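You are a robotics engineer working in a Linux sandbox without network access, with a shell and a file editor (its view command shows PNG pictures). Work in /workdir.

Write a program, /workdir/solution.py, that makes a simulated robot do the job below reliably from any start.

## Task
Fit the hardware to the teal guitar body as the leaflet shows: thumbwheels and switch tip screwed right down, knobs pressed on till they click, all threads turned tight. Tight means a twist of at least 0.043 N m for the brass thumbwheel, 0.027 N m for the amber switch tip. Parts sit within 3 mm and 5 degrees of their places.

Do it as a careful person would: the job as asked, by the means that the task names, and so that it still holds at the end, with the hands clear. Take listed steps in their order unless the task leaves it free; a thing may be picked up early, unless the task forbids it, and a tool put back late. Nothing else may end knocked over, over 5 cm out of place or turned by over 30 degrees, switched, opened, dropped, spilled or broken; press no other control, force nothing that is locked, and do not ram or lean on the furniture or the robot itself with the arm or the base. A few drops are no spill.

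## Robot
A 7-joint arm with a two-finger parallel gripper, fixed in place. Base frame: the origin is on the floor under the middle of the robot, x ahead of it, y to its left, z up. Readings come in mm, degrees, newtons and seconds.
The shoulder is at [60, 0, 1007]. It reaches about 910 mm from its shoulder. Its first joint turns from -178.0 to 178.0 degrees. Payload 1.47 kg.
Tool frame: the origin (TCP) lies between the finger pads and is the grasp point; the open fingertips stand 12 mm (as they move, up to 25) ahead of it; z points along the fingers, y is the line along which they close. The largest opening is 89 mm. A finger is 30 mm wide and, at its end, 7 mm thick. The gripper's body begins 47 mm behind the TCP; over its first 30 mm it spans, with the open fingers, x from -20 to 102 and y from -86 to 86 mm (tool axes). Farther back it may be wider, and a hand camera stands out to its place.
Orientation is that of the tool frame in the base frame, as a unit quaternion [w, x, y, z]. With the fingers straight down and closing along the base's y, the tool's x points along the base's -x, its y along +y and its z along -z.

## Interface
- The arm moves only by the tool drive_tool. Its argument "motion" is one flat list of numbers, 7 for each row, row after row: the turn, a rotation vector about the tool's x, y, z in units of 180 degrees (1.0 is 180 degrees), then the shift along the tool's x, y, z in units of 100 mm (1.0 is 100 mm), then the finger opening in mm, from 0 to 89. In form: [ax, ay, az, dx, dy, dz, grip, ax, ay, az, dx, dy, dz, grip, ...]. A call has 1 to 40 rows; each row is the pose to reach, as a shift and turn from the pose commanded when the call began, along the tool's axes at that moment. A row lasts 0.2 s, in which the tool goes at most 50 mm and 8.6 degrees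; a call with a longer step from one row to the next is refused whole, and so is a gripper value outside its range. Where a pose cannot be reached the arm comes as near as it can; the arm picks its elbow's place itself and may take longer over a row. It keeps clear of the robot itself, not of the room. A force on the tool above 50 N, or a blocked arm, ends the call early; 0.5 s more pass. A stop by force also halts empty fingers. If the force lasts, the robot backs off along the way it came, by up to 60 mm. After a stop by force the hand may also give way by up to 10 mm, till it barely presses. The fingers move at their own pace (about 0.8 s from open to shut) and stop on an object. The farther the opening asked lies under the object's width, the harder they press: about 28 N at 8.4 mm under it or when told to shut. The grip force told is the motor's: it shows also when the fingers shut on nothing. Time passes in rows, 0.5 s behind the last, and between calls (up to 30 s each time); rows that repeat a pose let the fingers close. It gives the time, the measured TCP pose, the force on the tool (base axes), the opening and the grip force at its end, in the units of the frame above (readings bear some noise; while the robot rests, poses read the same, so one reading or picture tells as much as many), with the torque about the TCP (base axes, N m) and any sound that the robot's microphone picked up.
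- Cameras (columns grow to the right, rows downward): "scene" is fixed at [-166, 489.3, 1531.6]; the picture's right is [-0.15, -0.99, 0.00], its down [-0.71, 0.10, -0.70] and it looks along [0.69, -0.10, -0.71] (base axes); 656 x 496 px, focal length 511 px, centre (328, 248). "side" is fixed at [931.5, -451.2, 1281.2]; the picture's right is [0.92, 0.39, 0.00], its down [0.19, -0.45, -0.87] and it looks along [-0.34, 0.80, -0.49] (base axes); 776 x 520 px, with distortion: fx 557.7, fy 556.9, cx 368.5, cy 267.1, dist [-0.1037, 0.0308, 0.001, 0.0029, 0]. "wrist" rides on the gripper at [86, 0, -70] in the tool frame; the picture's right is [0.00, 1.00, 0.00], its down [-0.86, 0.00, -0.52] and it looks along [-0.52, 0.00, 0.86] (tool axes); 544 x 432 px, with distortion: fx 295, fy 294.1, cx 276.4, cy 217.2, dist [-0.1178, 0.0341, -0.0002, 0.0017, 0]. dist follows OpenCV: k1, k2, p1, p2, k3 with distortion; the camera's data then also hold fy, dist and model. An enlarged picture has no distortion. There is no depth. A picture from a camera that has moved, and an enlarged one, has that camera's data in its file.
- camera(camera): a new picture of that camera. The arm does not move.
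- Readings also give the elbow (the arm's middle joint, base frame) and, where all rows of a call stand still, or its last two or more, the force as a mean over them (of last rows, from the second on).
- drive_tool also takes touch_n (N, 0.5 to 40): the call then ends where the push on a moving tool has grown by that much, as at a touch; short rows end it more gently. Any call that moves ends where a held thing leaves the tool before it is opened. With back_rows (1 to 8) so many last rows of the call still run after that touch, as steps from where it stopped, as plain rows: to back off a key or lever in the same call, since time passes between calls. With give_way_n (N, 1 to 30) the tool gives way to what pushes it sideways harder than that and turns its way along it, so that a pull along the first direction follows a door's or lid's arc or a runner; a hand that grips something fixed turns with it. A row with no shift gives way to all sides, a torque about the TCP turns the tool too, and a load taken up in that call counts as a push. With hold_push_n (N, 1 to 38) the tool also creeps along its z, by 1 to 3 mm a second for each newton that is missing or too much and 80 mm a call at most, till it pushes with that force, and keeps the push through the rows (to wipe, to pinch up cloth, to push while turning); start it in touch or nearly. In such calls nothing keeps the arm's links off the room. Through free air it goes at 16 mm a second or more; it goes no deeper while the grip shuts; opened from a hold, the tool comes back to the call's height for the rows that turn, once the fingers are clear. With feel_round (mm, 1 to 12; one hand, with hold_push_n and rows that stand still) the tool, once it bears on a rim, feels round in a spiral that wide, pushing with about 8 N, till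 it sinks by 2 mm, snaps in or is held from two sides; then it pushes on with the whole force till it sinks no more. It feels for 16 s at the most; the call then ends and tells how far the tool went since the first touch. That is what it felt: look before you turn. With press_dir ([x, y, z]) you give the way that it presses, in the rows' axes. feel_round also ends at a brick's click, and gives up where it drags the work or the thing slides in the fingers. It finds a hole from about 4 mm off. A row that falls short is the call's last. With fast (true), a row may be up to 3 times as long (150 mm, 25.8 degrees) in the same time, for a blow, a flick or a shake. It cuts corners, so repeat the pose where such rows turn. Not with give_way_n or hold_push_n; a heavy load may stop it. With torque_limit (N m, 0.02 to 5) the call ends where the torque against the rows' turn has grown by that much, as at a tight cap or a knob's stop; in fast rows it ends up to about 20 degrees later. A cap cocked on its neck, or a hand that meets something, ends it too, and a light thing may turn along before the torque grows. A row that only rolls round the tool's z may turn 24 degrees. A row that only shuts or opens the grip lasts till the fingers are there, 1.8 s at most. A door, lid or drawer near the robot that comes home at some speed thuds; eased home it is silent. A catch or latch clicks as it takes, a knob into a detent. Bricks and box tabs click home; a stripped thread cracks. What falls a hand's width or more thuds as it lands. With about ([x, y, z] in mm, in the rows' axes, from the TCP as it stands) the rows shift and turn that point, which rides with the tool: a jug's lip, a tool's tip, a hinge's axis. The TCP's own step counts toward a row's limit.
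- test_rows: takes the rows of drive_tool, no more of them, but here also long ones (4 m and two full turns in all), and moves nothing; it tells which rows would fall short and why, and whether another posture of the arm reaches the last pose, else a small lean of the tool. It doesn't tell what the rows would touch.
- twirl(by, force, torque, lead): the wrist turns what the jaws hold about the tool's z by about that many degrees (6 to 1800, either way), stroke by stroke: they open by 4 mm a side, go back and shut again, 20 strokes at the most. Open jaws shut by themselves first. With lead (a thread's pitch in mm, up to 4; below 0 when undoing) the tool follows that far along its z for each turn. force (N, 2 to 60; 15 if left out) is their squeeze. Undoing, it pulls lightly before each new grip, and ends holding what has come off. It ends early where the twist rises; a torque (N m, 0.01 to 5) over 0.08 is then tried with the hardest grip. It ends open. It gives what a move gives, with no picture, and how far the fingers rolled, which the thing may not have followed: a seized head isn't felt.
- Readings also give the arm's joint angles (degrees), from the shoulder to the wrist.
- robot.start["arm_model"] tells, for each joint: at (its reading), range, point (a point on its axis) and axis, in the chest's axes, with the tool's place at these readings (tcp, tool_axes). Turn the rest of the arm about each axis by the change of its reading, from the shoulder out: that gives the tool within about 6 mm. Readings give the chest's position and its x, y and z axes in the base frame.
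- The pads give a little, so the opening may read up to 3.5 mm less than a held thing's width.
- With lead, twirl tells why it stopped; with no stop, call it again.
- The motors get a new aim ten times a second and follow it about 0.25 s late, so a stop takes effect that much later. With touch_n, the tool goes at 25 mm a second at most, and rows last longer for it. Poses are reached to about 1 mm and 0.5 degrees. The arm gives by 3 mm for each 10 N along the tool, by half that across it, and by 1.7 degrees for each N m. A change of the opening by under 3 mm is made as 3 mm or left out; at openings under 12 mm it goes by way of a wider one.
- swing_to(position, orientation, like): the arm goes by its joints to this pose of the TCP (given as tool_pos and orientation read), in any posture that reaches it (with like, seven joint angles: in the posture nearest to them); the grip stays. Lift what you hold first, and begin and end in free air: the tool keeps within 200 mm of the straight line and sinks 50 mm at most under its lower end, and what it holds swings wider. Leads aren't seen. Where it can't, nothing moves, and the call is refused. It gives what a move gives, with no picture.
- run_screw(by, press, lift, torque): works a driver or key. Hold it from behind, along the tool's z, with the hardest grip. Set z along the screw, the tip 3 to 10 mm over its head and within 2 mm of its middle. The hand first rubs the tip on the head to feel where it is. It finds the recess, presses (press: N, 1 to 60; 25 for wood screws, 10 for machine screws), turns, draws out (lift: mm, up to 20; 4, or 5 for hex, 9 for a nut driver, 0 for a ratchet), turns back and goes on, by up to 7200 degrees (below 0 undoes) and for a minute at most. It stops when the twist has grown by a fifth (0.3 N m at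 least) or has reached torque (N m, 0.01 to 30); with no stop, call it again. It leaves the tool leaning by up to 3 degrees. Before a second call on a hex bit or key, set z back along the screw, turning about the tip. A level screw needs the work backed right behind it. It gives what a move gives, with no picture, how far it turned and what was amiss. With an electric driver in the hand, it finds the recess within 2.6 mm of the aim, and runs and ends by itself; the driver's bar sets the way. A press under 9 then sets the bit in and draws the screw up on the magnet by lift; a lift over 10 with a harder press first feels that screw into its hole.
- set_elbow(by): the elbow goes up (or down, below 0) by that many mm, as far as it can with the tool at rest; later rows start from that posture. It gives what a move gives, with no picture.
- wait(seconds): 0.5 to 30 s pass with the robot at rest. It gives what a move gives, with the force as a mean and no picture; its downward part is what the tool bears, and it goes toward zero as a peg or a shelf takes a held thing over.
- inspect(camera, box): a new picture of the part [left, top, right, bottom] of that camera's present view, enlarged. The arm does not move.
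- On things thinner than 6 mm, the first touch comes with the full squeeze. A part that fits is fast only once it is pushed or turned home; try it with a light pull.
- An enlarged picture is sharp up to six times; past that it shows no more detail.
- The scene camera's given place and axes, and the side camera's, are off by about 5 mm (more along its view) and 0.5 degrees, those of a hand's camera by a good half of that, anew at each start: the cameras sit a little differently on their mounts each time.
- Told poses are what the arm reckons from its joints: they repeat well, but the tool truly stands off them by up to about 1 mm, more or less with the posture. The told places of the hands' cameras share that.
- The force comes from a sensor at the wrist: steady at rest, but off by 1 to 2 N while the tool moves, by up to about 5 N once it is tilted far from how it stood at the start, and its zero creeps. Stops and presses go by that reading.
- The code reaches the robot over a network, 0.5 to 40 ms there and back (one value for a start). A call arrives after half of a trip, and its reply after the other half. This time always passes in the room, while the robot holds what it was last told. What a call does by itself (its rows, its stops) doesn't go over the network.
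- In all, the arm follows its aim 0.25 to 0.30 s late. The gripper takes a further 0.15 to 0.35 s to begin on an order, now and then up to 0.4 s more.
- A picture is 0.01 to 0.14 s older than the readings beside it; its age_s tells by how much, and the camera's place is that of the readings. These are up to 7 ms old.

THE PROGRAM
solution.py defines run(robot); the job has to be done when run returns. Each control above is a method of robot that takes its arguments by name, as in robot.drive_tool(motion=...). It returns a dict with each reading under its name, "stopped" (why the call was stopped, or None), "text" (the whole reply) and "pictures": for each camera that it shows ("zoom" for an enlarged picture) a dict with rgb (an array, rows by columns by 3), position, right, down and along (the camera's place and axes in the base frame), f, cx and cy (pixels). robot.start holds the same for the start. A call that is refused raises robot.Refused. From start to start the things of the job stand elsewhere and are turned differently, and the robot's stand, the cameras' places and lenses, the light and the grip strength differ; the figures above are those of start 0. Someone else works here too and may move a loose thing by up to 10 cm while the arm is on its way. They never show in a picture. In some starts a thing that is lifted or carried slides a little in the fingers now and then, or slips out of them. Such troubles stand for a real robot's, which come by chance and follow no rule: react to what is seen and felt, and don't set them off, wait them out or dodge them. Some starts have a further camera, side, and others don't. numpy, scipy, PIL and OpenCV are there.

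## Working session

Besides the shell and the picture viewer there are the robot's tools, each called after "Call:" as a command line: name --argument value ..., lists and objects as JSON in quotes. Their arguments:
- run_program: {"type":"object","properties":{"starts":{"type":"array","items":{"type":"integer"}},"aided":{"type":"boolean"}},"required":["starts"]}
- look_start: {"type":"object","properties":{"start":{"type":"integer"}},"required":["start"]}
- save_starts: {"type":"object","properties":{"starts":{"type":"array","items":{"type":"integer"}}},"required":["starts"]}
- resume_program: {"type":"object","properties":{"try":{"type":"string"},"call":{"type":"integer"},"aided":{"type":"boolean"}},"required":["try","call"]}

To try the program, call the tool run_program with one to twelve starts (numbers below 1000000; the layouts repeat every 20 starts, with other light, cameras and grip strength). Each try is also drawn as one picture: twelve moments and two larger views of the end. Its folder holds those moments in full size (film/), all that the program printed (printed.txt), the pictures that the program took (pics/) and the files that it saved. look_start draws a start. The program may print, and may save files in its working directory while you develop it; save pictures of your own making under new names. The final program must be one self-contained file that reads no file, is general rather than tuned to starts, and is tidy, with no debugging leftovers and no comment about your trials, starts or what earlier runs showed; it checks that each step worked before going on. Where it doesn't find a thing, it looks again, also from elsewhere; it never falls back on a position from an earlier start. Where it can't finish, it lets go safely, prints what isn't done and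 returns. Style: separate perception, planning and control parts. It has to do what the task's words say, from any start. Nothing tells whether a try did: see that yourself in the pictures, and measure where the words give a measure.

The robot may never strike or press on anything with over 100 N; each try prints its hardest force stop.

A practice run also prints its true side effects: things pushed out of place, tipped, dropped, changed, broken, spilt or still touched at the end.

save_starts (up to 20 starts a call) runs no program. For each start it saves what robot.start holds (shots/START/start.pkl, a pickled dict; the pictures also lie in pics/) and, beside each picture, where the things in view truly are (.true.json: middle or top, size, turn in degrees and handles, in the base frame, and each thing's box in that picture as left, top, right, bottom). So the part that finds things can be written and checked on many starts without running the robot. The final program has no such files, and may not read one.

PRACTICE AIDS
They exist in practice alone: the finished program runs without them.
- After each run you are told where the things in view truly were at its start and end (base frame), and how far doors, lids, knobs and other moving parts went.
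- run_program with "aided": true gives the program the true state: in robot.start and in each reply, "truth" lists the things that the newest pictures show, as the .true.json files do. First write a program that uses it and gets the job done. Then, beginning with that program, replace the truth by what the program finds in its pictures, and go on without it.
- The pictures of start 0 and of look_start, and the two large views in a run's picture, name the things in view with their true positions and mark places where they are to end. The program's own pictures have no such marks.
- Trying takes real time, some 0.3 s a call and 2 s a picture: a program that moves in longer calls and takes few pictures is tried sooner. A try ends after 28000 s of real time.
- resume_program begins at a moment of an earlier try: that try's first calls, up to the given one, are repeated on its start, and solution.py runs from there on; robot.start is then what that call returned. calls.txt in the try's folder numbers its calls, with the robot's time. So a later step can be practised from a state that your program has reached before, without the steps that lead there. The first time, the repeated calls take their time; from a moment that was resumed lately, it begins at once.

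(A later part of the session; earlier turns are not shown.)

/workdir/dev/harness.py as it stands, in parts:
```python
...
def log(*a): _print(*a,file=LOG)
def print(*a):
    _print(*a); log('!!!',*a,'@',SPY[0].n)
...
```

```bash
cd /workdir; dev/L 043_start93 0 135 190 | grep -v '^seek' | cut -c1-190 | head -150
```

```text
CASE 041_start93
[1] drive 3r g58.4 t593.8 p[270.3,98.8,856.6] F[-0.1,-0.2,-0.1] T-0.01 w58.4/0.0
[2] drive 5r g58.4 t595.3 p[270.9,98.8,906.7] F[0.0,-0.3,-0.2] T-0.01 w58.4/0.0
[3] set_e by=300 t596.7 p[270.9,98.8,906.4] F[-0.4,0.0,0.0] T-0.01 w58.4/0.2 ['out of reach, approached as far as the arm can: row 1']
[4] drive 7r g89.0 t599.4 p[283.3,119.7,922.5] F[0.0,0.0,-0.2] T-0.02 w88.4/0.1
round [270.3 98.8 760.29] bridg(-310.3,80.5,-26.6 t0 s0.76) tailp(-308.8,126.8,-27.6 t0 s0.67) knob(-312.8,-11.8,-24.4 t0 s0.90) knob(-367.4,-23.4,-24.4 t0 s0.81) tip(-240.6,2.8,-27.7 t90 s0
[6] set_e by=300 t630.5 p[283.5,119.5,922.7] F[0.1,-0.4,0.1] T0.0 w88.4/0.1 ['out of reach, approached as far as the arm can: row 1']
[7] drive 12r g89.0 t633.5 p[294.1,92.6,922.4] F[-0.4,-0.1,-0.2] T0.01 w88.4/0.1
round [270.3 98.8 760.29] bridg(-310.3,80.5,-26.6 t0 s0.76) tailp(-308.8,126.8,-27.6 t0 s0.67) knob(-312.8,-11.8,-24.4 t0 s0.90) knob(-367.4,-23.4,-24.4 t0 s0.81) tip(-240.6,2.8,-27.7 t90 s0
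[9] drive 8r g89.0 t665.8 p[293.1,108.1,922.9] F[-0.4,-0.1,0.1] T0.0 w88.4/0.1
round [270.3 98.8 760.29] bridg(-310.3,80.5,-26.6 t0 s0.76) tailp(-308.8,126.8,-27.6 t0 s0.67) knob(-312.8,-11.8,-24.4 t0 s0.90) knob(-367.4,-23.4,-24.4 t0 s0.81) tip(-240.6,2.8,-27.7 t90 s0
[11] drive 8r g89.0 t698.0 p[297.2,143.4,916.0] F[-0.1,-0.3,-0.2] T0.0 w88.4/0.1
round [270.3 98.8 760.29] bridg(-310.3,80.5,-26.6 t0 s0.76) tailp(-308.8,126.8,-27.6 t0 s0.67) knob(-312.8,-11.8,-24.4 t0 s0.90) knob(-367.4,-23.4,-24.4 t0 s0.81) tip(-240.6,2.8,-27.7 t90 s0
STATE 4 call 12 cpu 159
===== pickup ring (0, 0)
  T 13 board 430,-350,744 y-90 t0 | leafle 810,-43,873 y-75 t0
[13] drive 9r g89.0 t730.5 p[374.1,-32.9,922.7] F[0.0,0.0,0.0] T0.0 w88.4/0.1
lays [(0, 0.97, 233)]
examine ring(32.5,-21.8,16.5 t17 s0.74) ring(33.4,-21.9,15.3 t17 s0.97)
plan w47 f1.5 c3.4 o55/59 p4/0 r8/2 at [358.39 -26.05 814.75]
[16] drive 10r g55.0 t736.2 p[355.6,-39.3,862.5] F[0.0,0.1,-0.3] T-0.02 w54.4/0.1
lays [(0, np.float64(0.97), 226)]
measured ring(33.2,-21.9,16.0 t17 s0.97)
plan w47 f1.0 c3.5 o55/59 p5/0 r7/2 at [358.17 -25.68 814.61]
[18] drive 4r g55.0 t740.7 p[355.5,-39.3,862.5] F[-0.2,0.0,-0.2] T-0.02 w54.4/0.0
[19] drive 14r g55.0 touch_n=4 t744.1 p[358.7,-25.3,814.2] F[-0.2,-0.2,-0.6] T-0.01 w54.4/0.1
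[20] drive 3r g41.0 t746.2 p[358.6,-25.3,814.3] F[-0.1,-0.3,-0.6] T-0.02 w46.8/26.9
  T 21 ring 384,-28,803 y78 t17
[21] drive 4r g41.0 t747.6 p[358.2,-27.6,820.8] F[0.3,-0.2,0.0] T-0.01 w46.8/27.1
  T 22 ring 383,-30,812 y78 t17
[22] drive 5r g41.0 t749.2 p[357.7,-29.9,829.7] F[0.0,-0.1,0.0] T-0.02 w46.8/26.9
  T 23 ring 403,3,798 y-90 t15 | ring 394,8,817 y90 t0
[23] drive 6r g41.0 t751.1 p[371.0,7.7,837.7] F[-0.2,0.0,-0.4] T-0.01 w46.8/27.7
held [-0.15 -0.19 -0.29 -0.16 -0.11 0.15] 0.90 [-0.14 -0.2 -0.33 -0.19 -0.26 0.17] 0.90
track [ 1.59 3.89 -0. 0. 0. 0.4 ] 0.23
  T 26 ring 442,67,855 y89 t10
[26] drive 6r g41.0 t753.3 p[416.1,67.2,871.2] F[0.4,-0.3,-0.4] T0.0 w46.8/26.8
guitar [411.98 6.14 782.32 0. 0. -90.11] 0.64
  T 29 ring 401,7,817 y90 t0
[29] drive 6r g41.0 t755.5 p[377.8,6.9,837.7] F[0.3,-0.1,-0.1] T0.0 w46.8/27.2
held [ 0.54 -0.14 -0.32 -0.02 -0.14 -0. ] 0.86 [ 0.54 -0.16 -0.37 -0.06 -0.3 0.01] 0.86
track [0.4 0.23 0.04 0. 0. 0.06] 0.72
seat [ 0.06 0.29 0. -0. -0. 0.05] 0.75
  T 32 ring 404,3,800 y-92 t1 | ring 415,7,808 y90 t1
[32] drive 4r g41.0 t757.3 p[392.0,6.5,828.3] F[-2.4,0.5,10.4] T0.01 w46.8/27.3
[33] drive 3r g41.0 t758.5 p[392.7,6.6,828.2] F[-2.1,0.7,15.5] T0.0 w46.8/27.7
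[34] drive 3r g41.0 t759.7 p[392.9,6.9,828.2] F[-0.2,-0.4,18.8] T-0.01 w46.8/27.5
[35] drive 3r g41.0 t760.9 p[392.7,6.5,827.8] F[0.6,0.7,23.6] T0.01 w46.8/27.6
  T 36 ring 403,2,799 y-92 t5 | ring 415,6,808 y90 t5
[36] drive 3r g41.0 t762.0 p[391.5,5.7,825.5] F[2.4,0.0,22.3] T-0.01 w47.2/27.5
  T 37 ring 414,5,809 y90 t11
[37] drive 8r g41.0 touch_n=5 t763.2 p[391.2,5.5,822.6] F[0.2,0.0,-0.7] T0.0 w47.6/27.9 ['stopped in row 3: touch']
[38] wait t764.2 p[391.0,5.5,822.9] F[0.1,0.1,-0.6] T0.0 w47.6/27.0
  T 39 ring 402,2,798 y-92 t13
[39] drive 10r g41.0 touch_n=5 t765.3 p[391.5,5.7,822.5] F[0.0,0.4,-0.2] T0.0 w47.6/27.2 ['stopped in row 3: touch']
[40] wait t766.4 p[391.5,5.7,822.5] F[-0.1,0.3,0.3] T-0.01 w47.6/27.4
left 16.00 slack 1.1
  T 41 ring 405,5,797 y-91 t12 | ring 414,5,807 y90 t12
[41] drive 3r g41.0 hold_push_n=8 feel_round=4 t779.4 p[390.8,5.2,819.5] F[-0.3,0.2,-0.5] T-0.01 w47.6/27.2 ['the tool went since the first touch: [-1.3, -0.4, -2.7]', 'stopped in row 3: it 
[42] drive 3r g41.0 t780.6 p[390.8,5.3,820.3] F[-0.2,-0.2,-0.4] T-0.01 w47.6/27.4
[43] drive 9r g41.0 touch_n=5 t781.8 p[391.1,5.2,819.6] F[-0.4,-0.4,0.1] T-0.01 w47.6/26.7 ['stopped in row 3: touch']
[44] wait t782.8 p[391.1,5.2,819.6] F[-0.4,-0.2,-0.1] T-0.01 w47.6/27.1
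[45] drive 8r g41.0 touch_n=5 t783.9 p[391.1,5.2,819.6] F[-0.2,-0.1,-0.1] T-0.01 w47.6/27.8 ['stopped in row 3: touch']
[46] wait t784.9 p[391.1,5.2,819.6] F[-0.4,-0.2,0.0] T-0.01 w47.6/27.6
left after feel 13.10
[47] drive 8r g41.0 hold_push_n=8 give_way_n=1 t787.1 p[390.5,6.1,818.9] F[-3.3,1.2,9.6] T-0.09 w47.6/27.4
[48] drive 3r g41.0 t788.3 p[390.5,6.1,818.9] F[-1.2,1.0,5.1] T-0.06 w47.6/27.6
  T 49 ring 403,5,797 y-91 t12 | ring 412,5,807 y90 t12
[49] drive 8r g41.0 touch_n=5 t789.4 p[389.1,5.9,818.7] F[-1.0,1.3,1.2] T0.0 w47.6/27.4 ['stopped in row 3: touch']
[50] wait t790.5 p[388.9,5.5,819.1] F[0.5,2.4,0.7] T-0.01 w47.6/27.4
[51] drive 8r g41.0 touch_n=5 t791.5 p[388.8,5.6,819.1] F[0.0,0.7,0.4] T-0.02 w47.6/27.7 ['stopped in row 2: touch']
[52] wait t792.5 p[388.9,5.7,819.1] F[-0.3,0.4,-0.1] T-0.02 w47.6/27.9
left after push 12.60
  T 53 body 415,-9,773 y-90 t0 | pickup 415,5,783 y-90 t0 | ring 393,5,796 y-89 t11 | pickup 414,-80,783 y-90 t0 | ring 403,6,806 y92 t12 | thumbw 452,57,789 y-129 t0 | thumbw 378,57,789 y-1
[53] drive 3r g41.0 hold_push_n=8 feel_round=4 t808.7 p[379.4,5.9,817.1] F[-1.1,-6.9,10.6] T-0.1 w47.6/27.6 ['the tool went since the first touch: [-10.3, 0.2, -1.5]']
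[54] drive 3r g41.0 t809.9 p[379.5,6.0,817.1] F[0.0,-6.5,8.2] T-0.16 w47.6/27.9
[55] drive 8r g41.0 touch_n=5 t811.0 p[379.0,6.2,817.3] F[0.8,-3.3,0.3] T-0.15 w47.6/27.3 ['stopped in row 3: touch']
[56] wait t812.0 p[378.8,6.3,818.0] F[1.3,-4.9,0.7] T-0.2 w47.6/28.0
[57] drive 7r g41.0 touch_n=5 t813.0 p[378.8,6.1,817.7] F[-0.1,-4.2,1.0] T-0.17 w47.6/27.5 ['stopped in row 2: touch']
[58] wait t814.0 p[378.6,6.3,818.1] F[1.7,-4.9,0.4] T-0.18 w47.6/28.0
left after feel 11.60
  T 59 pickup 414,6,786 y-90 t9 | ring 391,7,802 y-89 t11 | ring 401,7,812 y91 t12
[59] drive 4r g41.0 t815.5 p[377.1,7.6,823.7] F[-0.2,-2.1,-0.8] T-0.02 w47.6/27.6
  T 60 ring 401,6,807 y91 t12
[60] drive 5r g41.0 t817.0 p[377.7,6.3,817.8] F[0.0,-5.5,0.5] T-0.2 w47.6/27.3
  T 61 ring 393,6,794 y-90 t10 | ring 401,8,803 y90 t10
[61] drive 3r g59.0 t819.1 p[377.7,6.1,817.5] F[-0.4,0.0,-0.6] T0.0 w58.4/0.0
[62] drive 5r g59.0 t820.7 p[378.0,9.5,867.8] F[0.1,0.2,-0.9] T-0.01 w58.4/0.1
!!! Trying again: the part is stuck. @ 62

===== pickup ring (0, 0)
[63] drive 3r g59.0 t821.9 p[377.9,9.5,867.5] F[0.2,-0.1,-0.7] T-0.01 w58.4/0.1
[64] drive 5r g59.0 t823.4 p[378.4,11.7,917.2] F[0.0,0.1,-0.3] T0.0 w58.4/0.0
[65] drive 8r g89.0 t826.3 p[402.5,11.3,860.4] F[-0.4,0.1,-0.6] T0.0 w88.4/0.0
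track [ 1.08 2.14 -0.12 0. -0. -0.34] 0.62
check [-0.43 -0.76 5.61 -1.65 0.2 0.27] 0.32
[67] drive 5r g89.0 t828.3 p[396.7,-3.8,923.6] F[-0.1,-0.1,-0.5] T0.0 w88.4/0.1
round [378. 9.5 761.36] bridg(-312.5,72.2,-27.6 t0 s0.76) tailp(-311.0,118.5,-28.5 t0 s0.67) knob(-315.1,-20.1,-25.4 t0 s0.90) knob(-369.7,-31.6,-25.4 t0 s0.81) tip(-242.9,-5.6,-28.6 t90 s0.
[69] drive 8r g89.0 t860.5 p[401.4,10.6,923.5] F[0.4,0.0,-0.2] T0.0 w88.4/0.1
round [378. 9.5 761.36] bridg(-312.5,72.2,-27.6 t0 s0.76) tailp(-311.0,118.5,-28.5 t0 s0.67) knob(-315.1,-20.1,-25.4 t0 s0.90) knob(-369.7,-31.6,-25.4 t0 s0.81) tip(-242.9,-5.6,-28.6 t90 s0.
[71] drive 8r g89.0 t892.8 p[419.5,40.9,917.4] F[0.1,-0.4,-0.2] T-0.01 w88.4/0.0
round [378. 9.5 761.36] bridg(-312.5,72.2,-27.6 t0 s0.76) tailp(-311.0,118.5,-28.5 t0 s0.67) knob(-315.1,-20.1,-25.4 t0 s0.90) knob(-369.7,-31.6,-25.4 t0 s0.81) tip(-242.9,-5.6,-28.6 t90 s0.
[73] drive 12r g89.0 t925.8 p[419.8,-19.1,916.2] F[-0.2,0.0,-0.4] T-0.01 w88.4/0.2
round [378. 9.5 761.36] bridg(-312.5,72.2,-27.6 t0 s0.76) tailp(-311.0,118.5,-28.5 t0 s0.67) knob(-315.1,-20.1,-25.4 t0 s0.90) knob(-369.7,-31.6,-25.4 t0 s0.81) tip(-242.9,-5.6,-28.6 t90 s0.
[75] drive 8r g89.0 t940.4 p[309.9,-109.9,917.7] F[-0.2,0.1,-0.4] T0.0 w88.4/0.1
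lays [None]
examine ring(107.0,-107.1,11.2 t48 s0.80) None
[77] drive 8r g89.0 t943.0 p[314.4,-105.8,917.6] F[-0.1,0.1,-0.4] T0.0 w88.4/0.0
lays [None]
examine ring(107.0,-107.1,11.2 t48 s0.80) None
[80] drive 7r g89.0 t948.2 p[405.7,1.7,929.9] F[-0.3,0.0,-0.6] T0.0 w88.4/0.0
lays [(0, 0.87, 186)]
examine ring(-2.1,-15.3,22.8 t14 s0.73) ring(-2.3,-13.9,21.9 t10 s0.87)
plan w47 f0.0 c1.1 o59/59 p10/0 r1/1 at [397.07 7.1 823.19]
[83] drive 8r g59.0 t954.1 p[395.6,9.2,873.1] F[0.2,0.2,-0.4] T-0.01 w58.4/0.2
lays [(0, np.float64(0.86), 172)]
measured ring(-2.2,-14.0,22.0 t10 s0.86)
plan w47 f0.0 c1.1 o59/59 p10/0 r1/1 at [396.94 6.93 823.28]
[85] drive 4r g59.0 t956.8 p[395.5,9.1,873.2] F[0.0,-0.2,-0.5] T0.0 w58.4/0.1
[86] drive 14r g59.0 touch_n=4 t960.2 p[394.9,9.3,822.5] F[-0.2,0.0,-0.4] T0.0 w58.4/0.2
  T 87 ring 402,10,804 y89 t10
[87] drive 3r g41.0 t962.0 p[395.1,9.3,823.0] F[-0.3,-0.3,0.0] T0.01 w47.2/25.0
  T 88 ring 402,10,810 y89 t10
[88] drive 4r g41.0 t963.4 p[395.3,9.2,829.7] F[-0.1,0.0,-1.0] T0.0 w47.2/24.1
  T 89 ring 402,10,820 y89 t10
[89] drive 5r g41.0 t964.9 p[395.3,9.3,839.4] F[-0.3,0.1,-0.5] T-0.01 w47.2/24.7
  T 90 ring 406,5,818 y89 t1
[90] drive 5r g41.0 t966.6 p[402.5,4.7,838.2] F[-0.2,-0.3,-0.6] T-0.02 w47.2/24.0
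held [-2.07 0.69 -0.48 -0.34 0.04 -0.54] 0.93 [-2.09 0.64 -0.55 -0.38 0.09 -0.59] 0.93
track [0.68 0.03 0.04 0. 0. 0.18] 0.66
seat [-0.58 -0.58 -0. -0. -0. 0.04] 0.66
  T 93 ring 398,6,799 y-90 t1 | ring 416,5,807 y90 t1
[93] drive 4r g41.0 t968.4 p[413.2,5.3,828.2] F[-2.2,0.1,7.7] T0.0 w47.2/24.2
[94] drive 3r g41.0 t969.6 p[413.6,5.3,827.9] F[-1.3,-0.7,12.1] T-0.01 w47.2/25.2
  T 95 ring 398,6,797 y-90 t3 | ring 416,5,806 y90 t3
[95] drive 3r g41.0 t970.8 p[413.3,5.0,826.2] F[-0.2,-1.3,14.9] T-0.02 w47.2/24.8
  T 96 ring 398,6,797 y-90 t5 | ring 416,5,806 y90 t5
[96] drive 3r g41.0 t972.0 p[412.8,4.6,825.6] F[1.0,-0.2,17.1] T-0.02 w46.8/24.3
  T 97 ring 398,5,794 y-89 t10 | ring 414,6,805 y90 t9
[97] drive 3r g41.0 t973.1 p[411.0,5.0,822.9] F[1.6,-0.7,16.0] T-0.02 w47.2/27.0
[98] drive 9r g41.0 touch_n=5 t974.2 p[411.2,5.2,822.4] F[-0.5,0.1,0.4] T0.01 w47.2/25.1 ['stopped in row 3: touch']
[99] wait t975.3 p[411.2,5.1,822.4] F[0.2,0.2,-0.1] T-0.01 w47.2/25.5
[100] drive 10r g41.0 touch_n=5 t976.4 p[411.4,5.1,822.4] F[-0.4,0.1,0.2] T0.0 w47.2/24.4 ['stopped in row 3: touch']
[101] wait t977.5 p[411.7,5.1,822.4] F[-0.2,0.1,0.0] T-0.01 w47.2/25.1
left 16.55 slack 1.1
  T 102 ring 413,3,805 y89 t9
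[102] drive 3r g41.0 hold_push_n=8 feel_round=4 t984.4 p[410.0,2.7,822.4] F[-0.5,1.2,0.2] T-0.01 w47.2/25.0 ['the tool went since the first touch: [-1.6, -2.4, 0.1]', 'stopped in row 3: it s
  T 103 ring 397,3,795 y-90 t9
[103] drive 3r g41.0 t985.6 p[410.9,2.8,823.4] F[-0.5,2.0,-1.1] T0.02 w47.2/24.6
[104] drive 11r g41.0 touch_n=5 t986.9 p[411.3,2.6,822.4] F[-0.9,0.7,0.1] T-0.01 w47.2/25.5 ['stopped in row 4: touch']
```

```bash
cd /workdir && python3 - <<'E'
import glob,re,numpy as np
F=[]
for f in glob.glob('runs/03[1-9]_*/log.txt')+glob.glob('runs/040_*/log.txt'):
    L=[l for l in open(f) if not l.startswith('   [T]')]
    last=None
    for i,l in enumerate(L):
        m=re.search(r'F\[(.*?)\]',l)
        if m and l.startswith('   ['): 
            v=np.array(eval(m.group(1)))
            if i and L[i-1].startswith('seat') and 'drive' in l and last is not None: F.append((round(float(np.linalg.norm(v-last)),1),f[5:17],l[:12].strip()))
            last=v
F.sort(reverse=True); print(len(F),F[:12])
E
```

```text
361 [(6.5, '037_start102', '[341] dri'), (2.2, '037_start102', '[291] dri'), (1.7, '037_start102', '[262] dri'), (1.5, '037_start104', '[169] dri'), (1.0, '036_start76/', '[407] dri'), (1.0, '036_start75/', '[219] dri'), (1.0, '031_start65/', '[32] driv'), (1.0, '031_start65/', '[151] dri'), (0.9, '036_start82/', '[260] dri'), (0.9, '036_start79/', '[32] driv'), (0.9, '036_start75/', '[399] dri'), (0.9, '036_start75/', '[333] dri')]
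```

```bash
cd /workdir && ls src src_v5 dev && wc -l src/*.py && diff -r src src_v5 | head -150
```

```text
dev:
L
a.py
base.py
cal4.pkl
cands.pkl
cases.txt
e0.py
e1.py
e2.py
e3.py
e4.py
e5.py
ed.py
f1.py
f2.py
f3.py
final.sh
final_v5.py
g1.pkl
g1.py
g2.py
geo.py
harness.py
k.py
lib.py
m.py
mk.sh
mont.py
par.sh
r.py
s1.py
s2.py
sum.py
t1.py
t10.py
t11.py
t12.py
t13.py
t14.py
t15.py
t16.py
t17.py
t18.py
t19.py
t2.py
t20.py
t21.py
t22.py
t23.py
t24.py
t25.py
t26.py
t3.py
t30.py
t31.py
t32.py
t33.py
t34.py
t35.py
t36.py
t37.py
t38.py
t39.py
t4.py
t40.py
t41.py
t42.py
t43.py
t44.py
t45.py
t46.py
t47.py
t48.py
t49.py
t5.py
t50.py
t51.py
t52.py
t53.py
t54.py
t55.py
t56.py
t56b.py
t57.py
t58.py
t6.py
t7.py
t8.py
t9.py
tile.py
tr.py
vis0.py
x1.py
x2.py
zs.py

src:
a_geometry.py
b_perception.py
c_planning.py
d_control.py
e_job.py

src_v5:
a_geometry.py
b_perception.py
c_planning.py
d_control.py
e_job.py
   527 src/a_geometry.py
   825 src/b_perception.py
   454 src/c_planning.py
   351 src/d_control.py
   431 src/e_job.py
  2588 total
diff -r src/b_perception.py src_v5/b_perception.py
679,680c679
<         """The part that the fit shows; None if it is too faint, has another colour or is a fitted one."""
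<         thing = Thing(kind, fit.pose, fit.score - 0.3 * max(0.0, 0.9 - fit.seen))
---
>         score = fit.score - 0.3 * max(0.0, 0.9 - fit.seen)
682,686c681,683
<         if thing.score <= (0.55 if plain else kind.least_score) or thing.middle[2] < self.table - 4:
<             return None
<         if any(thing.coincides(other) and thing.middle[2] < other.middle[2] + 5 for other in self.mounted()):
<             return None
<         return thing if shows_colour(kind, fit.pose, views) else None
---
>         sunk = apply(fit.pose, kind.shape.middle)[2] < self.table - 4
>         good = score > (0.55 if plain else kind.least_score) and not sunk and shows_colour(kind, fit.pose, views)
>         return Thing(kind, fit.pose, score) if good else None
766,769c763
<         """Searches the view for a part of this kind that may lean on anything.
< 
<         The edges of what is known are left out; then they count too, for the part may lie on top of it.
<         """
---
>         """Searches the view for a part of this kind that may lean on anything."""
771,777c765,769
<         relief, unexplained = self.relief(self.known()), self.unexplained(view)
<         for heights, wanted, least in (((6, 18), unexplained, 0), ((-34, -22), unexplained, 0),
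<                                        ((14, 24), None, self.SURE)):
<             levels = self.guitar[2, 3] + np.array(heights)
<             edges = EdgeMap(view, levels.mean(), 1.0, wanted)
<             region = self.region(kind, edges, heights[0] > 0)
<             groups = leaning_poses(kind, levels) if region.any() and self.lacks(kind) else ()
---
>         relief, top = self.relief(self.known()), self.guitar[2, 3]
>         for on_guitar, heights in ((True, (top + 6, top + 18)), (False, (top - 34, top - 22))):
>             edges = EdgeMap(view, np.mean(heights), 1.0, self.unexplained(view))
>             region = self.region(kind, edges, on_guitar)
>             groups = leaning_poses(kind, heights) if region.any() else ()
781c773
<                 if thing and thing.score > least and not self.is_refuted(thing):
---
>                 if thing and not self.is_refuted(thing) and not any(map(thing.coincides, self.mounted())):
diff -r src/c_planning.py src_v5/c_planning.py
168c168
< def lying_tools(hold):
---
> def lying_tools(kind, hold):
200c200
<         for tool, cost in lying_tools(hold) if lying else standing_tools(kind, hold):
---
>         for tool, cost in (lying_tools if lying else standing_tools)(kind, hold):
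diff -r src/d_control.py src_v5/d_control.py
15,18d14
< class Missing(Setback):
<     """A search of the whole table did not turn a part up."""
< 
< 
diff -r src/e_job.py src_v5/e_job.py
8c8
<     ATTEMPTS, SEARCHES = 14, 3      # for each step
---
>     ATTEMPTS = 14
174c174
<         raise Missing(f'no {kind.name} is to be seen')
---
>         raise Setback(f'no {kind.name} is to be seen')
358,361c358,360
<             for slant in range(4):
<                 self.look_round(self.last_seen, step.kind, slant)
<                 if not bench.lacks(step.kind):
<                     break
---
>             self.look_round(self.last_seen, step.kind)
>             if bench.lacks(step.kind):
>                 self.look_round(self.last_seen, step.kind, slant=1)
365c364
<         troubled, searches, clicks = False, 0, self.arm.clicks
---
>         troubled, clicks = False, self.arm.clicks
391,393c390
<                 troubled, searches = True, searches + isinstance(setback, Missing)
<                 if searches == self.SEARCHES:
<                     break
---
>                 troubled = True
```

```bash
cd /workdir && cat src/e_job.py
```

```text
# =============================================================================
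# The job
# =============================================================================

class Job:
    ATTEMPTS, SEARCHES = 14, 3      # for each step
    HOVER = 32.0    # how high over the guitar's top a part is held to be looked at
    BOARD_SPOTS = ((345, -55), (345, 55)), ((-315, 55), (-315, -55))
    SEARCH_SPOTS = (*BOARD_SPOTS[0], *BOARD_SPOTS[1], (-250, -130), (-480, 0), (-330, 220), (-110, -40),
                    (50, 190), (90, 0), (50, -130), (300, -130), (500, 0), (350, 220))

    def __init__(self, robot):
        self.robot = robot
        self.arm = Arm(robot)
        self.kinematics = self.arm.kinematics
        self.hand = Hand(self.arm)
        self.camera = Camera(self.arm)
        self.bench = None
        self.done = set()
        self.bumps = []     # where the fingers met something on their way to the present part
        self.last_seen = None   # where the search for the present part begins, if not at the boards
        self.slant = 0      # changes after each setback, so that things are seen from elsewhere

    # ---- moving and looking

    def planner(self, without=None):
        """A planner for the bench as it is, but for the part that is to be taken."""
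        bench = self.bench
        relief = bench.relief([thing for thing in bench.loose if thing is not without])
        if without:
            relief.add(bench.rack_of(without) + self.bumps)
        return Planner(self.kinematics, relief)

    def go(self, target):
        arm = self.arm
        if arm.cramped or abs(arm.joints[4]) > 125:
            self.unwind()
        arm.raise_elbow()
        points = [hand_points(round(arm.opening)), hand_points(round(arm.grip))]
        points += [arm.held.points] if arm.held else []
        arm.travel(self.planner().way(arm.aim, target, np.vstack(points)))

    def unwind(self):
        """Brings the arm back to its usual posture, high over the table and toward the guitar."""
        arm, kinematics = self.arm, self.kinematics
        arm.move(raised(arm.aim, 40), stride=20)
        high = raised(kinematics.drawn_in(arm.aim), max(0, USUAL_TABLE + 300 - arm.aim[2, 3]))
        arm.move(high, stride=30)
        bearing = kinematics.bearing(self.bench.guitar[:3, 3])
        position = apply(shift(*kinematics.shoulder[:2], high[2, 3]) @ turn(z=bearing), (420, 0, 0))
        try:
            arm.swing(tool_pose(position, bearing, 15))
        except self.robot.Refused:
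            arm.follow(kinematics.arc(arm.aim, tool_pose(position, bearing, 15)))

    def face(self, point, distance, yaw=None, slant=0):
        """Brings the open hand's camera over the point. Returns whether the arm can."""
        for other in (0, 1):
            pose = self.planner().viewpoint(self.camera.mount, point, distance, yaw, self.slant + slant + other)
            if pose is not None:
                self.arm.grip = 89.0
                with suppress(Cramped):
                    self.go(pose)
                    return True
        return False

    # ---- finding the guitar and the parts

    def guitar_spots(self):
        """Where the fixed cameras show something teal, and then all round the robot."""
        level = USUAL_TABLE + BODY_HEIGHT
        for name in [name for name in ('scene', 'side') if name in self.robot.start['pictures']]:
            picture = self.robot.camera(camera=name)['pictures'][name]
            yield from (pose[:3, 3] for pose in teal_bodies([View(picture)], level))
        for bearing in (0, 35, -35, 70, -70):
            yield apply(turn(z=bearing), (500, 0, level))

    def locate_guitar(self):
        """The guitar's pose, from an overview and then from close by."""
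        arm = self.arm
        for spot in self.guitar_spots():
            pose = aimed_pose(self.camera.mount, spot, 380, self.kinematics.bearing(spot), 28)
            if self.kinematics.strain(pose) == np.inf:
                continue
            arm.move(raised(arm.aim, max(0, spot[2] + 200 - arm.aim[2, 3])))
            arm.swing(pose)
            arm.wait()
            rough = find_guitar(self.camera.look(), spot[2])
            log('overview', rough and (pose_step(rough.pose), rough.score)) #dev
            if rough and rough.score > 0.5:
                fit = self.measure_guitar(rough.pose)
                if fit.score > 0.45:
                    return fit.pose
        raise Setback('the guitar is not to be seen')

    def measure_guitar(self, guess):
        arm, camera = self.arm, self.camera
        pose = tool_pose(apply(guess, (-60, 10, 90)), heading(guess[:3, 1]), 10)
        if self.bench:
            self.go(pose)
        else:
            arm.travel(self.kinematics.arc(arm.aim, pose))
            if not camera.calibrate():
                arm.move(arm.aim @ turn(z=20), rest=1)
                camera.calibrate()
        views = [camera.look_past(apply(guess, box_corners(*ranges, (0, 20))))
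                 for ranges in (((-140, 110), (-115, 50)), ((-115, 25), (-50, 50)))]
        shape = self.bench.assembly() if self.bench else GUITAR
        fit = fit_shape(shape, guess, views, (5, 5, 8, 0.01, 0.01, 2), search=12)
        log('guitar', pose_step(fit.pose), fit.score) #dev
        return fit

    def relocate_guitar(self):
        fit = self.measure_guitar(self.bench.guitar)
        self.bench.guitar = fit.pose if fit.score > 0.55 else self.locate_guitar()

    def survey(self):
        """Finds the two boards and the parts on them."""
        bench, pairs = self.bench, []
        for spots in self.BOARD_SPOTS:
            views = [self.camera.look_ahead() for spot in spots if self.face(
                apply(bench.guitar, (*spot, -BODY_HEIGHT)), 280, heading(bench.guitar[:3, 1]))]
            board = find_board(views, bench.table)
            bench.boards += [] if board is None else [board]
            pairs += [views] if views else []
        for views in pairs:
            bench.update(views)
        log('survey', len(bench.boards), bench) #dev

    def look_round(self, point, kind, slant=0):
        """Notes the parts round the point, and searches hard for a missing one of this kind."""
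        if self.face(point, 260, slant=slant):
            view = self.camera.look_ahead()
            self.bench.update([view])
            if self.bench.lacks(kind):
                self.bench.seek(kind, view)
            log('round', point, self.bench) #dev

    def examine(self, thing):
        """Looks at a part from close by. Returns it as measured, with the picture, or None."""
        bench, found, view = self.bench, None, None
        for slant in range(1 + (thing.score > bench.SURE)):
            if not found and self.face(thing.middle, 220, slant=slant):
                view = self.camera.look_at(thing.kind.shape, thing.pose, 10).behind(bench.blockers())
                found = bench.measure_again(thing, [view])
                log('examine', thing, found) #dev
                show('examine', [view], found) #dev
                found = found if found and found.score > 0.55 else None
        bench.loose = [other for other in bench.loose if other is not thing and not (found and found.rivals(other))]
        bench.refuted += [] if found else [thing]
        if view:
            bench.update([self.camera.look_ahead()], keep=found)
        if found:
            bench.confirm(found)
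        return found and (found, view)

    def find(self, kind):
        """A loose part of this kind that has just been seen from close by, with that picture."""
        bench = self.bench
        spots = [apply(bench.guitar, (*spot, -BODY_HEIGHT / 2)) for spot in self.SEARCH_SPOTS]
        for _ in range(len(spots) + 1):
            while bench.best(kind):
                self.last_seen = bench.best(kind).middle
                sighting = self.examine(bench.best(kind))
                if sighting:
                    return sighting
            if self.last_seen is not None:
                spots.sort(key=lambda spot: np.linalg.norm(spot - self.last_seen))
            if spots:
                self.look_round(spots.pop(0), kind)
        bench.refuted.clear()
        raise Missing(f'no {kind.name} is to be seen')

    # ---- taking and putting

    def plan(self, thing, step):
        guitar = self.bench.guitar
        transfer = self.planner(thing).route(thing, guitar @ step.seat(step.kind.rest), guitar)
        if not transfer:
            self.bumps.clear()
            confirmed = [self.examine(other) for other in self.bench.doubts() if other is not thing]
            if all(confirmed):
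                self.make_room(thing)
            raise Setback(f'the fingers cannot get at the {thing.kind.name}')
        log('plan', transfer) #dev
        return transfer

    def make_room(self, thing):
        """Slides the guitar a little away from a part that lies close beside it."""
        arm, bench = self.arm, self.bench
        shove = thing.middle[2] < bench.guitar[2, 3] - 10 and self.planner().shove(bench.guitar, thing.middle)
        if not shove:
            return
        tool, inward = shove
        length = min(20, 40 - np.linalg.norm(bench.guitar[:3, 3] - bench.first_place))
        if length > 5:
            arm.grip = self.hand.clear = 0.0
            self.go(self.hand.stand_off(tool))
            if self.hand.reach(tool):
                bench.guitar = shift(*self.hand.slide((6 + length) * inward) - 6 * inward) @ bench.guitar
            self.hand.let_go()
            self.relocate_guitar()

    def stand_over(self, stance):
        self.arm.grip = self.hand.clear = stance.opening
        self.go(self.hand.stand_off(stance.tool))

    def pick(self, step):
        """Takes a part for the step and returns its transfer; None if it lies in its place already."""
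        bench, kind = self.bench, step.kind
        seen, first_view = self.find(kind)
        if bench.sits(step, seen, kind.rest):
            bench.loose.remove(seen)
            return None
        self.stand_over(self.plan(seen, step).take)
        view = self.camera.look_at(kind.shape, seen.pose, 10).behind(bench.blockers())
        thing = bench.measure_again(seen, [first_view, view])
        log('measured', thing) #dev
        show('take', [first_view, view], thing) #dev
        if not thing or thing.score < 0.6 * seen.score:
            raise Setback(f'the {kind.name} is no longer where it was')
        bench.loose[bench.loose.index(seen)] = thing
        transfer = self.plan(thing, step)
        self.stand_over(transfer.take)
        if not self.hand.reach(transfer.take.tool):
            self.bumps += [apply(self.arm.pose, sole) for sole in fingertip_soles(self.arm.opening)]
            raise Setback(f'the fingers met something beside the {kind.name}')
        bench.loose.remove(thing)
        self.hand.take(kind, transfer.take, transfer.grasp.width)
        bench.obstacles += bench.rack_of(thing)
        self.bumps.clear()
        return transfer

    def lay_down(self, stance):
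        arm = self.arm
        self.go(raised(stance.tool, 12))
        self.hand.clear = stance.opening
        arm.wait()
        arm.tare()
        self.hand.sink(stance.tool[2, 3] - 8)
        self.bench.add(arm.held.thing(arm.pose))
        self.hand.let_go()

    def put_aside(self):
        """Lays the held part on a free spot of the guitar's top."""
        planner, held = self.planner(), self.arm.held
        part = self.arm.pose @ held.pose
        stances = (planner.putting(held, raised(stage, height)) for height in (0, 6, 12)
                   for stage in planner.stages(held.kind, part, self.bench.guitar))
        self.lay_down(next(filter(None, stances), held.origin))

    def hover(self, stance):
        """Holds the part over its place, a little aside so that the camera sees both."""
        tool = raised(stance.tool, self.bench.guitar[2, 3] + self.HOVER - stance.part[2, 3])
        aside = apply(turn(z=camera_side(tool)), (-12 - 20 * max(0, tool[2, 0]), 0, 0))
        tool = shift(*aside) @ tool
        points = np.vstack([hand_points(round(self.arm.opening)), self.arm.held.points])
        self.go(raised(tool, max(0, 5 - self.planner().relief.clearance(apply(tool, points), 4))))

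    def measure_grip(self):
        arm, held = self.arm, self.arm.held
        view = self.camera.look_at(held.kind.shape, arm.pose @ held.pose, 7)
        fit = fit_held(held, arm.pose, view)
        show('held', [view], Thing(held.kind, fit.pose)) #dev
        if fit.score < 0.35:
            raise Setback(f'the {held.kind.name} does not sit in the fingers as it should')
        held.pose = inverse(arm.pose) @ fit.pose

    def put(self, step, stance):
        """Carries the held part to its place, puts it on and lets go."""
        arm, bench, kind = self.arm, self.bench, step.kind
        for _ in range(4):
            self.hover(stance)
            self.measure_grip()
            view = self.camera.look_past(apply(bench.guitar @ step.seat(kind.rest), kind.shape.bounds(20)))
            lost = not bench.track_guitar(view)
            if lost:
                self.relocate_guitar()
            seat = bench.guitar @ step.seat(kind.rest) if lost else bench.measure_seat(step, view)
            planned, stance = stance, self.planner().putting(arm.held, seat, stance.part)
            if not stance:
                break
            if lost or turn_between(planned.tool, stance.tool) > 20:
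                continue
            self.hand.clear = stance.opening
            tool = raised(stance.tool, seat[2, 3] - stance.part[2, 3])
            proud = max(0, stance.part[2, 3] - seat[2, 3] - stance.clearance)   # the fingertips land first
            if self.hand.put_on(tool, kind.entry - kind.rest, proud + 1.1) < proud + 2.2:
                return self.hand.let_go()
            self.hand.lift()
        raise Setback(f'the {kind.name} did not go onto its place')

    def look_at_place(self, step, height):
        """The part at the step's place as seen from here, or None; and whether the guitar was there."""
        bench, shape = self.bench, step.kind.shape
        view = self.camera.look_at(shape, bench.guitar @ step.seat(height), 22)
        there = bench.track_guitar(view.behind([(shape, bench.guitar @ step.seat(height))]), step)
        return bench.measure_mounted(step, height, view), there

    def is_seated(self, step, height, facing=True):
        """Whether the step's part is in its place; in doubt it is looked at from elsewhere."""
        bench = self.bench
        thing, there = self.look_at_place(step, height) if facing else (None, True)
        for _ in range(2):
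            if thing and bench.sits(step, thing, height):
                break
            if not there:
                self.relocate_guitar()
            if self.face(apply(bench.guitar, (*step.place, height)), 170):
                thing, there = self.look_at_place(step, height)
            if there:
                break
        if thing and bench.sits(step, thing, height):
            bench.fitted[step] = bench.snug(step, thing)
            return True
        bench.fitted.pop(step, None)
        if thing:
            bench.add(thing)
        return False

    def screw_down(self, step):
        kind = step.kind
        width = kind.holds[0].width
        fingertips = kind.home + min(3, kind.shape.high[2] - 5.5)
        point = apply(self.bench.guitar, (*step.place, fingertips + fingertip_reach(width)))
        self.arm.grip = self.hand.clear = width + 10
        self.go(tool_pose(point + (0, 0, 25), self.kinematics.bearing(point) + 110))
        self.hand.screw(kind, point)
        if not self.is_seated(step, kind.home):
            raise Setback(f'the {kind.name} is not right down')

    def press_on(self, step):
        kind = step.kind
        point = apply(self.bench.guitar, (*step.place, kind.rest + kind.shape.high[2] + fingertip_reach(0)))
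        tool = tool_pose(point, self.kinematics.bearing(point))
        self.arm.grip = self.hand.clear = 0.0
        self.go(raised(tool, 15))
        if not self.hand.press(tool):
            raise Setback(f'the {kind.name} did not click')
        if not self.is_seated(step, kind.rest, facing=False):
            raise Setback(f'the {kind.name} has left its shaft')

    # ---- the steps

    def recover(self, step):
        """Frees the hand, and looks where the part has got to."""
        arm, bench = self.arm, self.bench
        self.slant += 1
        bench.mishandled.add(step.kind)
        if arm.held:
            return self.put_aside()
        self.last_seen = np.r_[arm.pose[:2, 3], bench.guitar[2, 3] - BODY_HEIGHT / 2]
        self.hand.let_go()
        near = np.hypot(*(self.last_seen - apply(bench.guitar, (*step.place, 0)))[:2]) < 60
        if not (near and self.is_seated(step, step.kind.rest, facing=False)):
            for slant in range(4):
                self.look_round(self.last_seen, step.kind, slant)
                if not bench.lacks(step.kind):
                    break

    def do(self, step):
        """Does a step of the leaflet, and tries again after each setback."""
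        troubled, searches, clicks = False, 0, self.arm.clicks
        for _ in range(self.ATTEMPTS):
            log('=====', step.kind.name, step.place) #dev
            try:
                if troubled:
                    self.recover(step)
                    troubled = False
                if step not in self.bench.fitted:
                    transfer = self.pick(step)
                    if transfer and transfer.staged:
                        self.lay_down(transfer.put)
                        continue
                    if transfer:
                        self.put(step, transfer.put)
                    if not self.is_seated(step, step.kind.rest):
                        raise Setback(f'the {step.kind.name} does not sit in its place')
                if step.kind.twist:
                    self.screw_down(step)
                if step.kind.clicks and self.arm.clicks == clicks:
                    self.press_on(step)
                self.done.add(step)
                self.slant, self.last_seen = 0, None
                return
            except Exception as setback:
                print(f'Trying again: {setback}.')
                log('' if isinstance(setback, Setback) else 'FAULT ' + traceback.format_exc()) #dev
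                troubled, searches = True, searches + isinstance(setback, Missing)
                if searches == self.SEARCHES:
                    break
        raise Setback(f'the {step.kind.name} could not be fitted')

    def review(self):
        """Looks once more at the parts that nothing holds down, and fits again what has left its place."""
        facing = self.face(apply(self.bench.guitar, (-10, 0, 0)), 210)
        for step in STEPS:
            if step.kind in UNFASTENED and not self.is_seated(step, step.kind.home, facing):
                self.done.discard(step)
                self.do(step)

    def work(self):
        self.bench = Bench(self.locate_guitar())
        self.survey()
        for step in STEPS:
            self.do(step)
        log('REVIEW') #dev
        self.review()

    def withdraw(self):
        """Lays down what the hand holds, and takes the hand clear of the work."""
        arm = self.arm
        if arm.held:
            self.put_aside()
        elif arm.squeeze > 3:
            self.hand.let_go()
        arm.move(raised(arm.aim, max(0, USUAL_TABLE + 220 - arm.aim[2, 3])), rest=1)


def run(robot):
    job = Job(robot)
    for task in (job.work, job.withdraw):
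        try:
            task()
        except Exception as setback:
            print(f'Stopped: {setback}.')
            log('' if isinstance(setback, Setback) else 'FAULT ' + traceback.format_exc()) #dev
    missing = [step.kind.name for step in STEPS if step not in job.done]
    print('Not done: ' + ', '.join(missing) + '.' if missing else 'All the hardware is fitted.')
```

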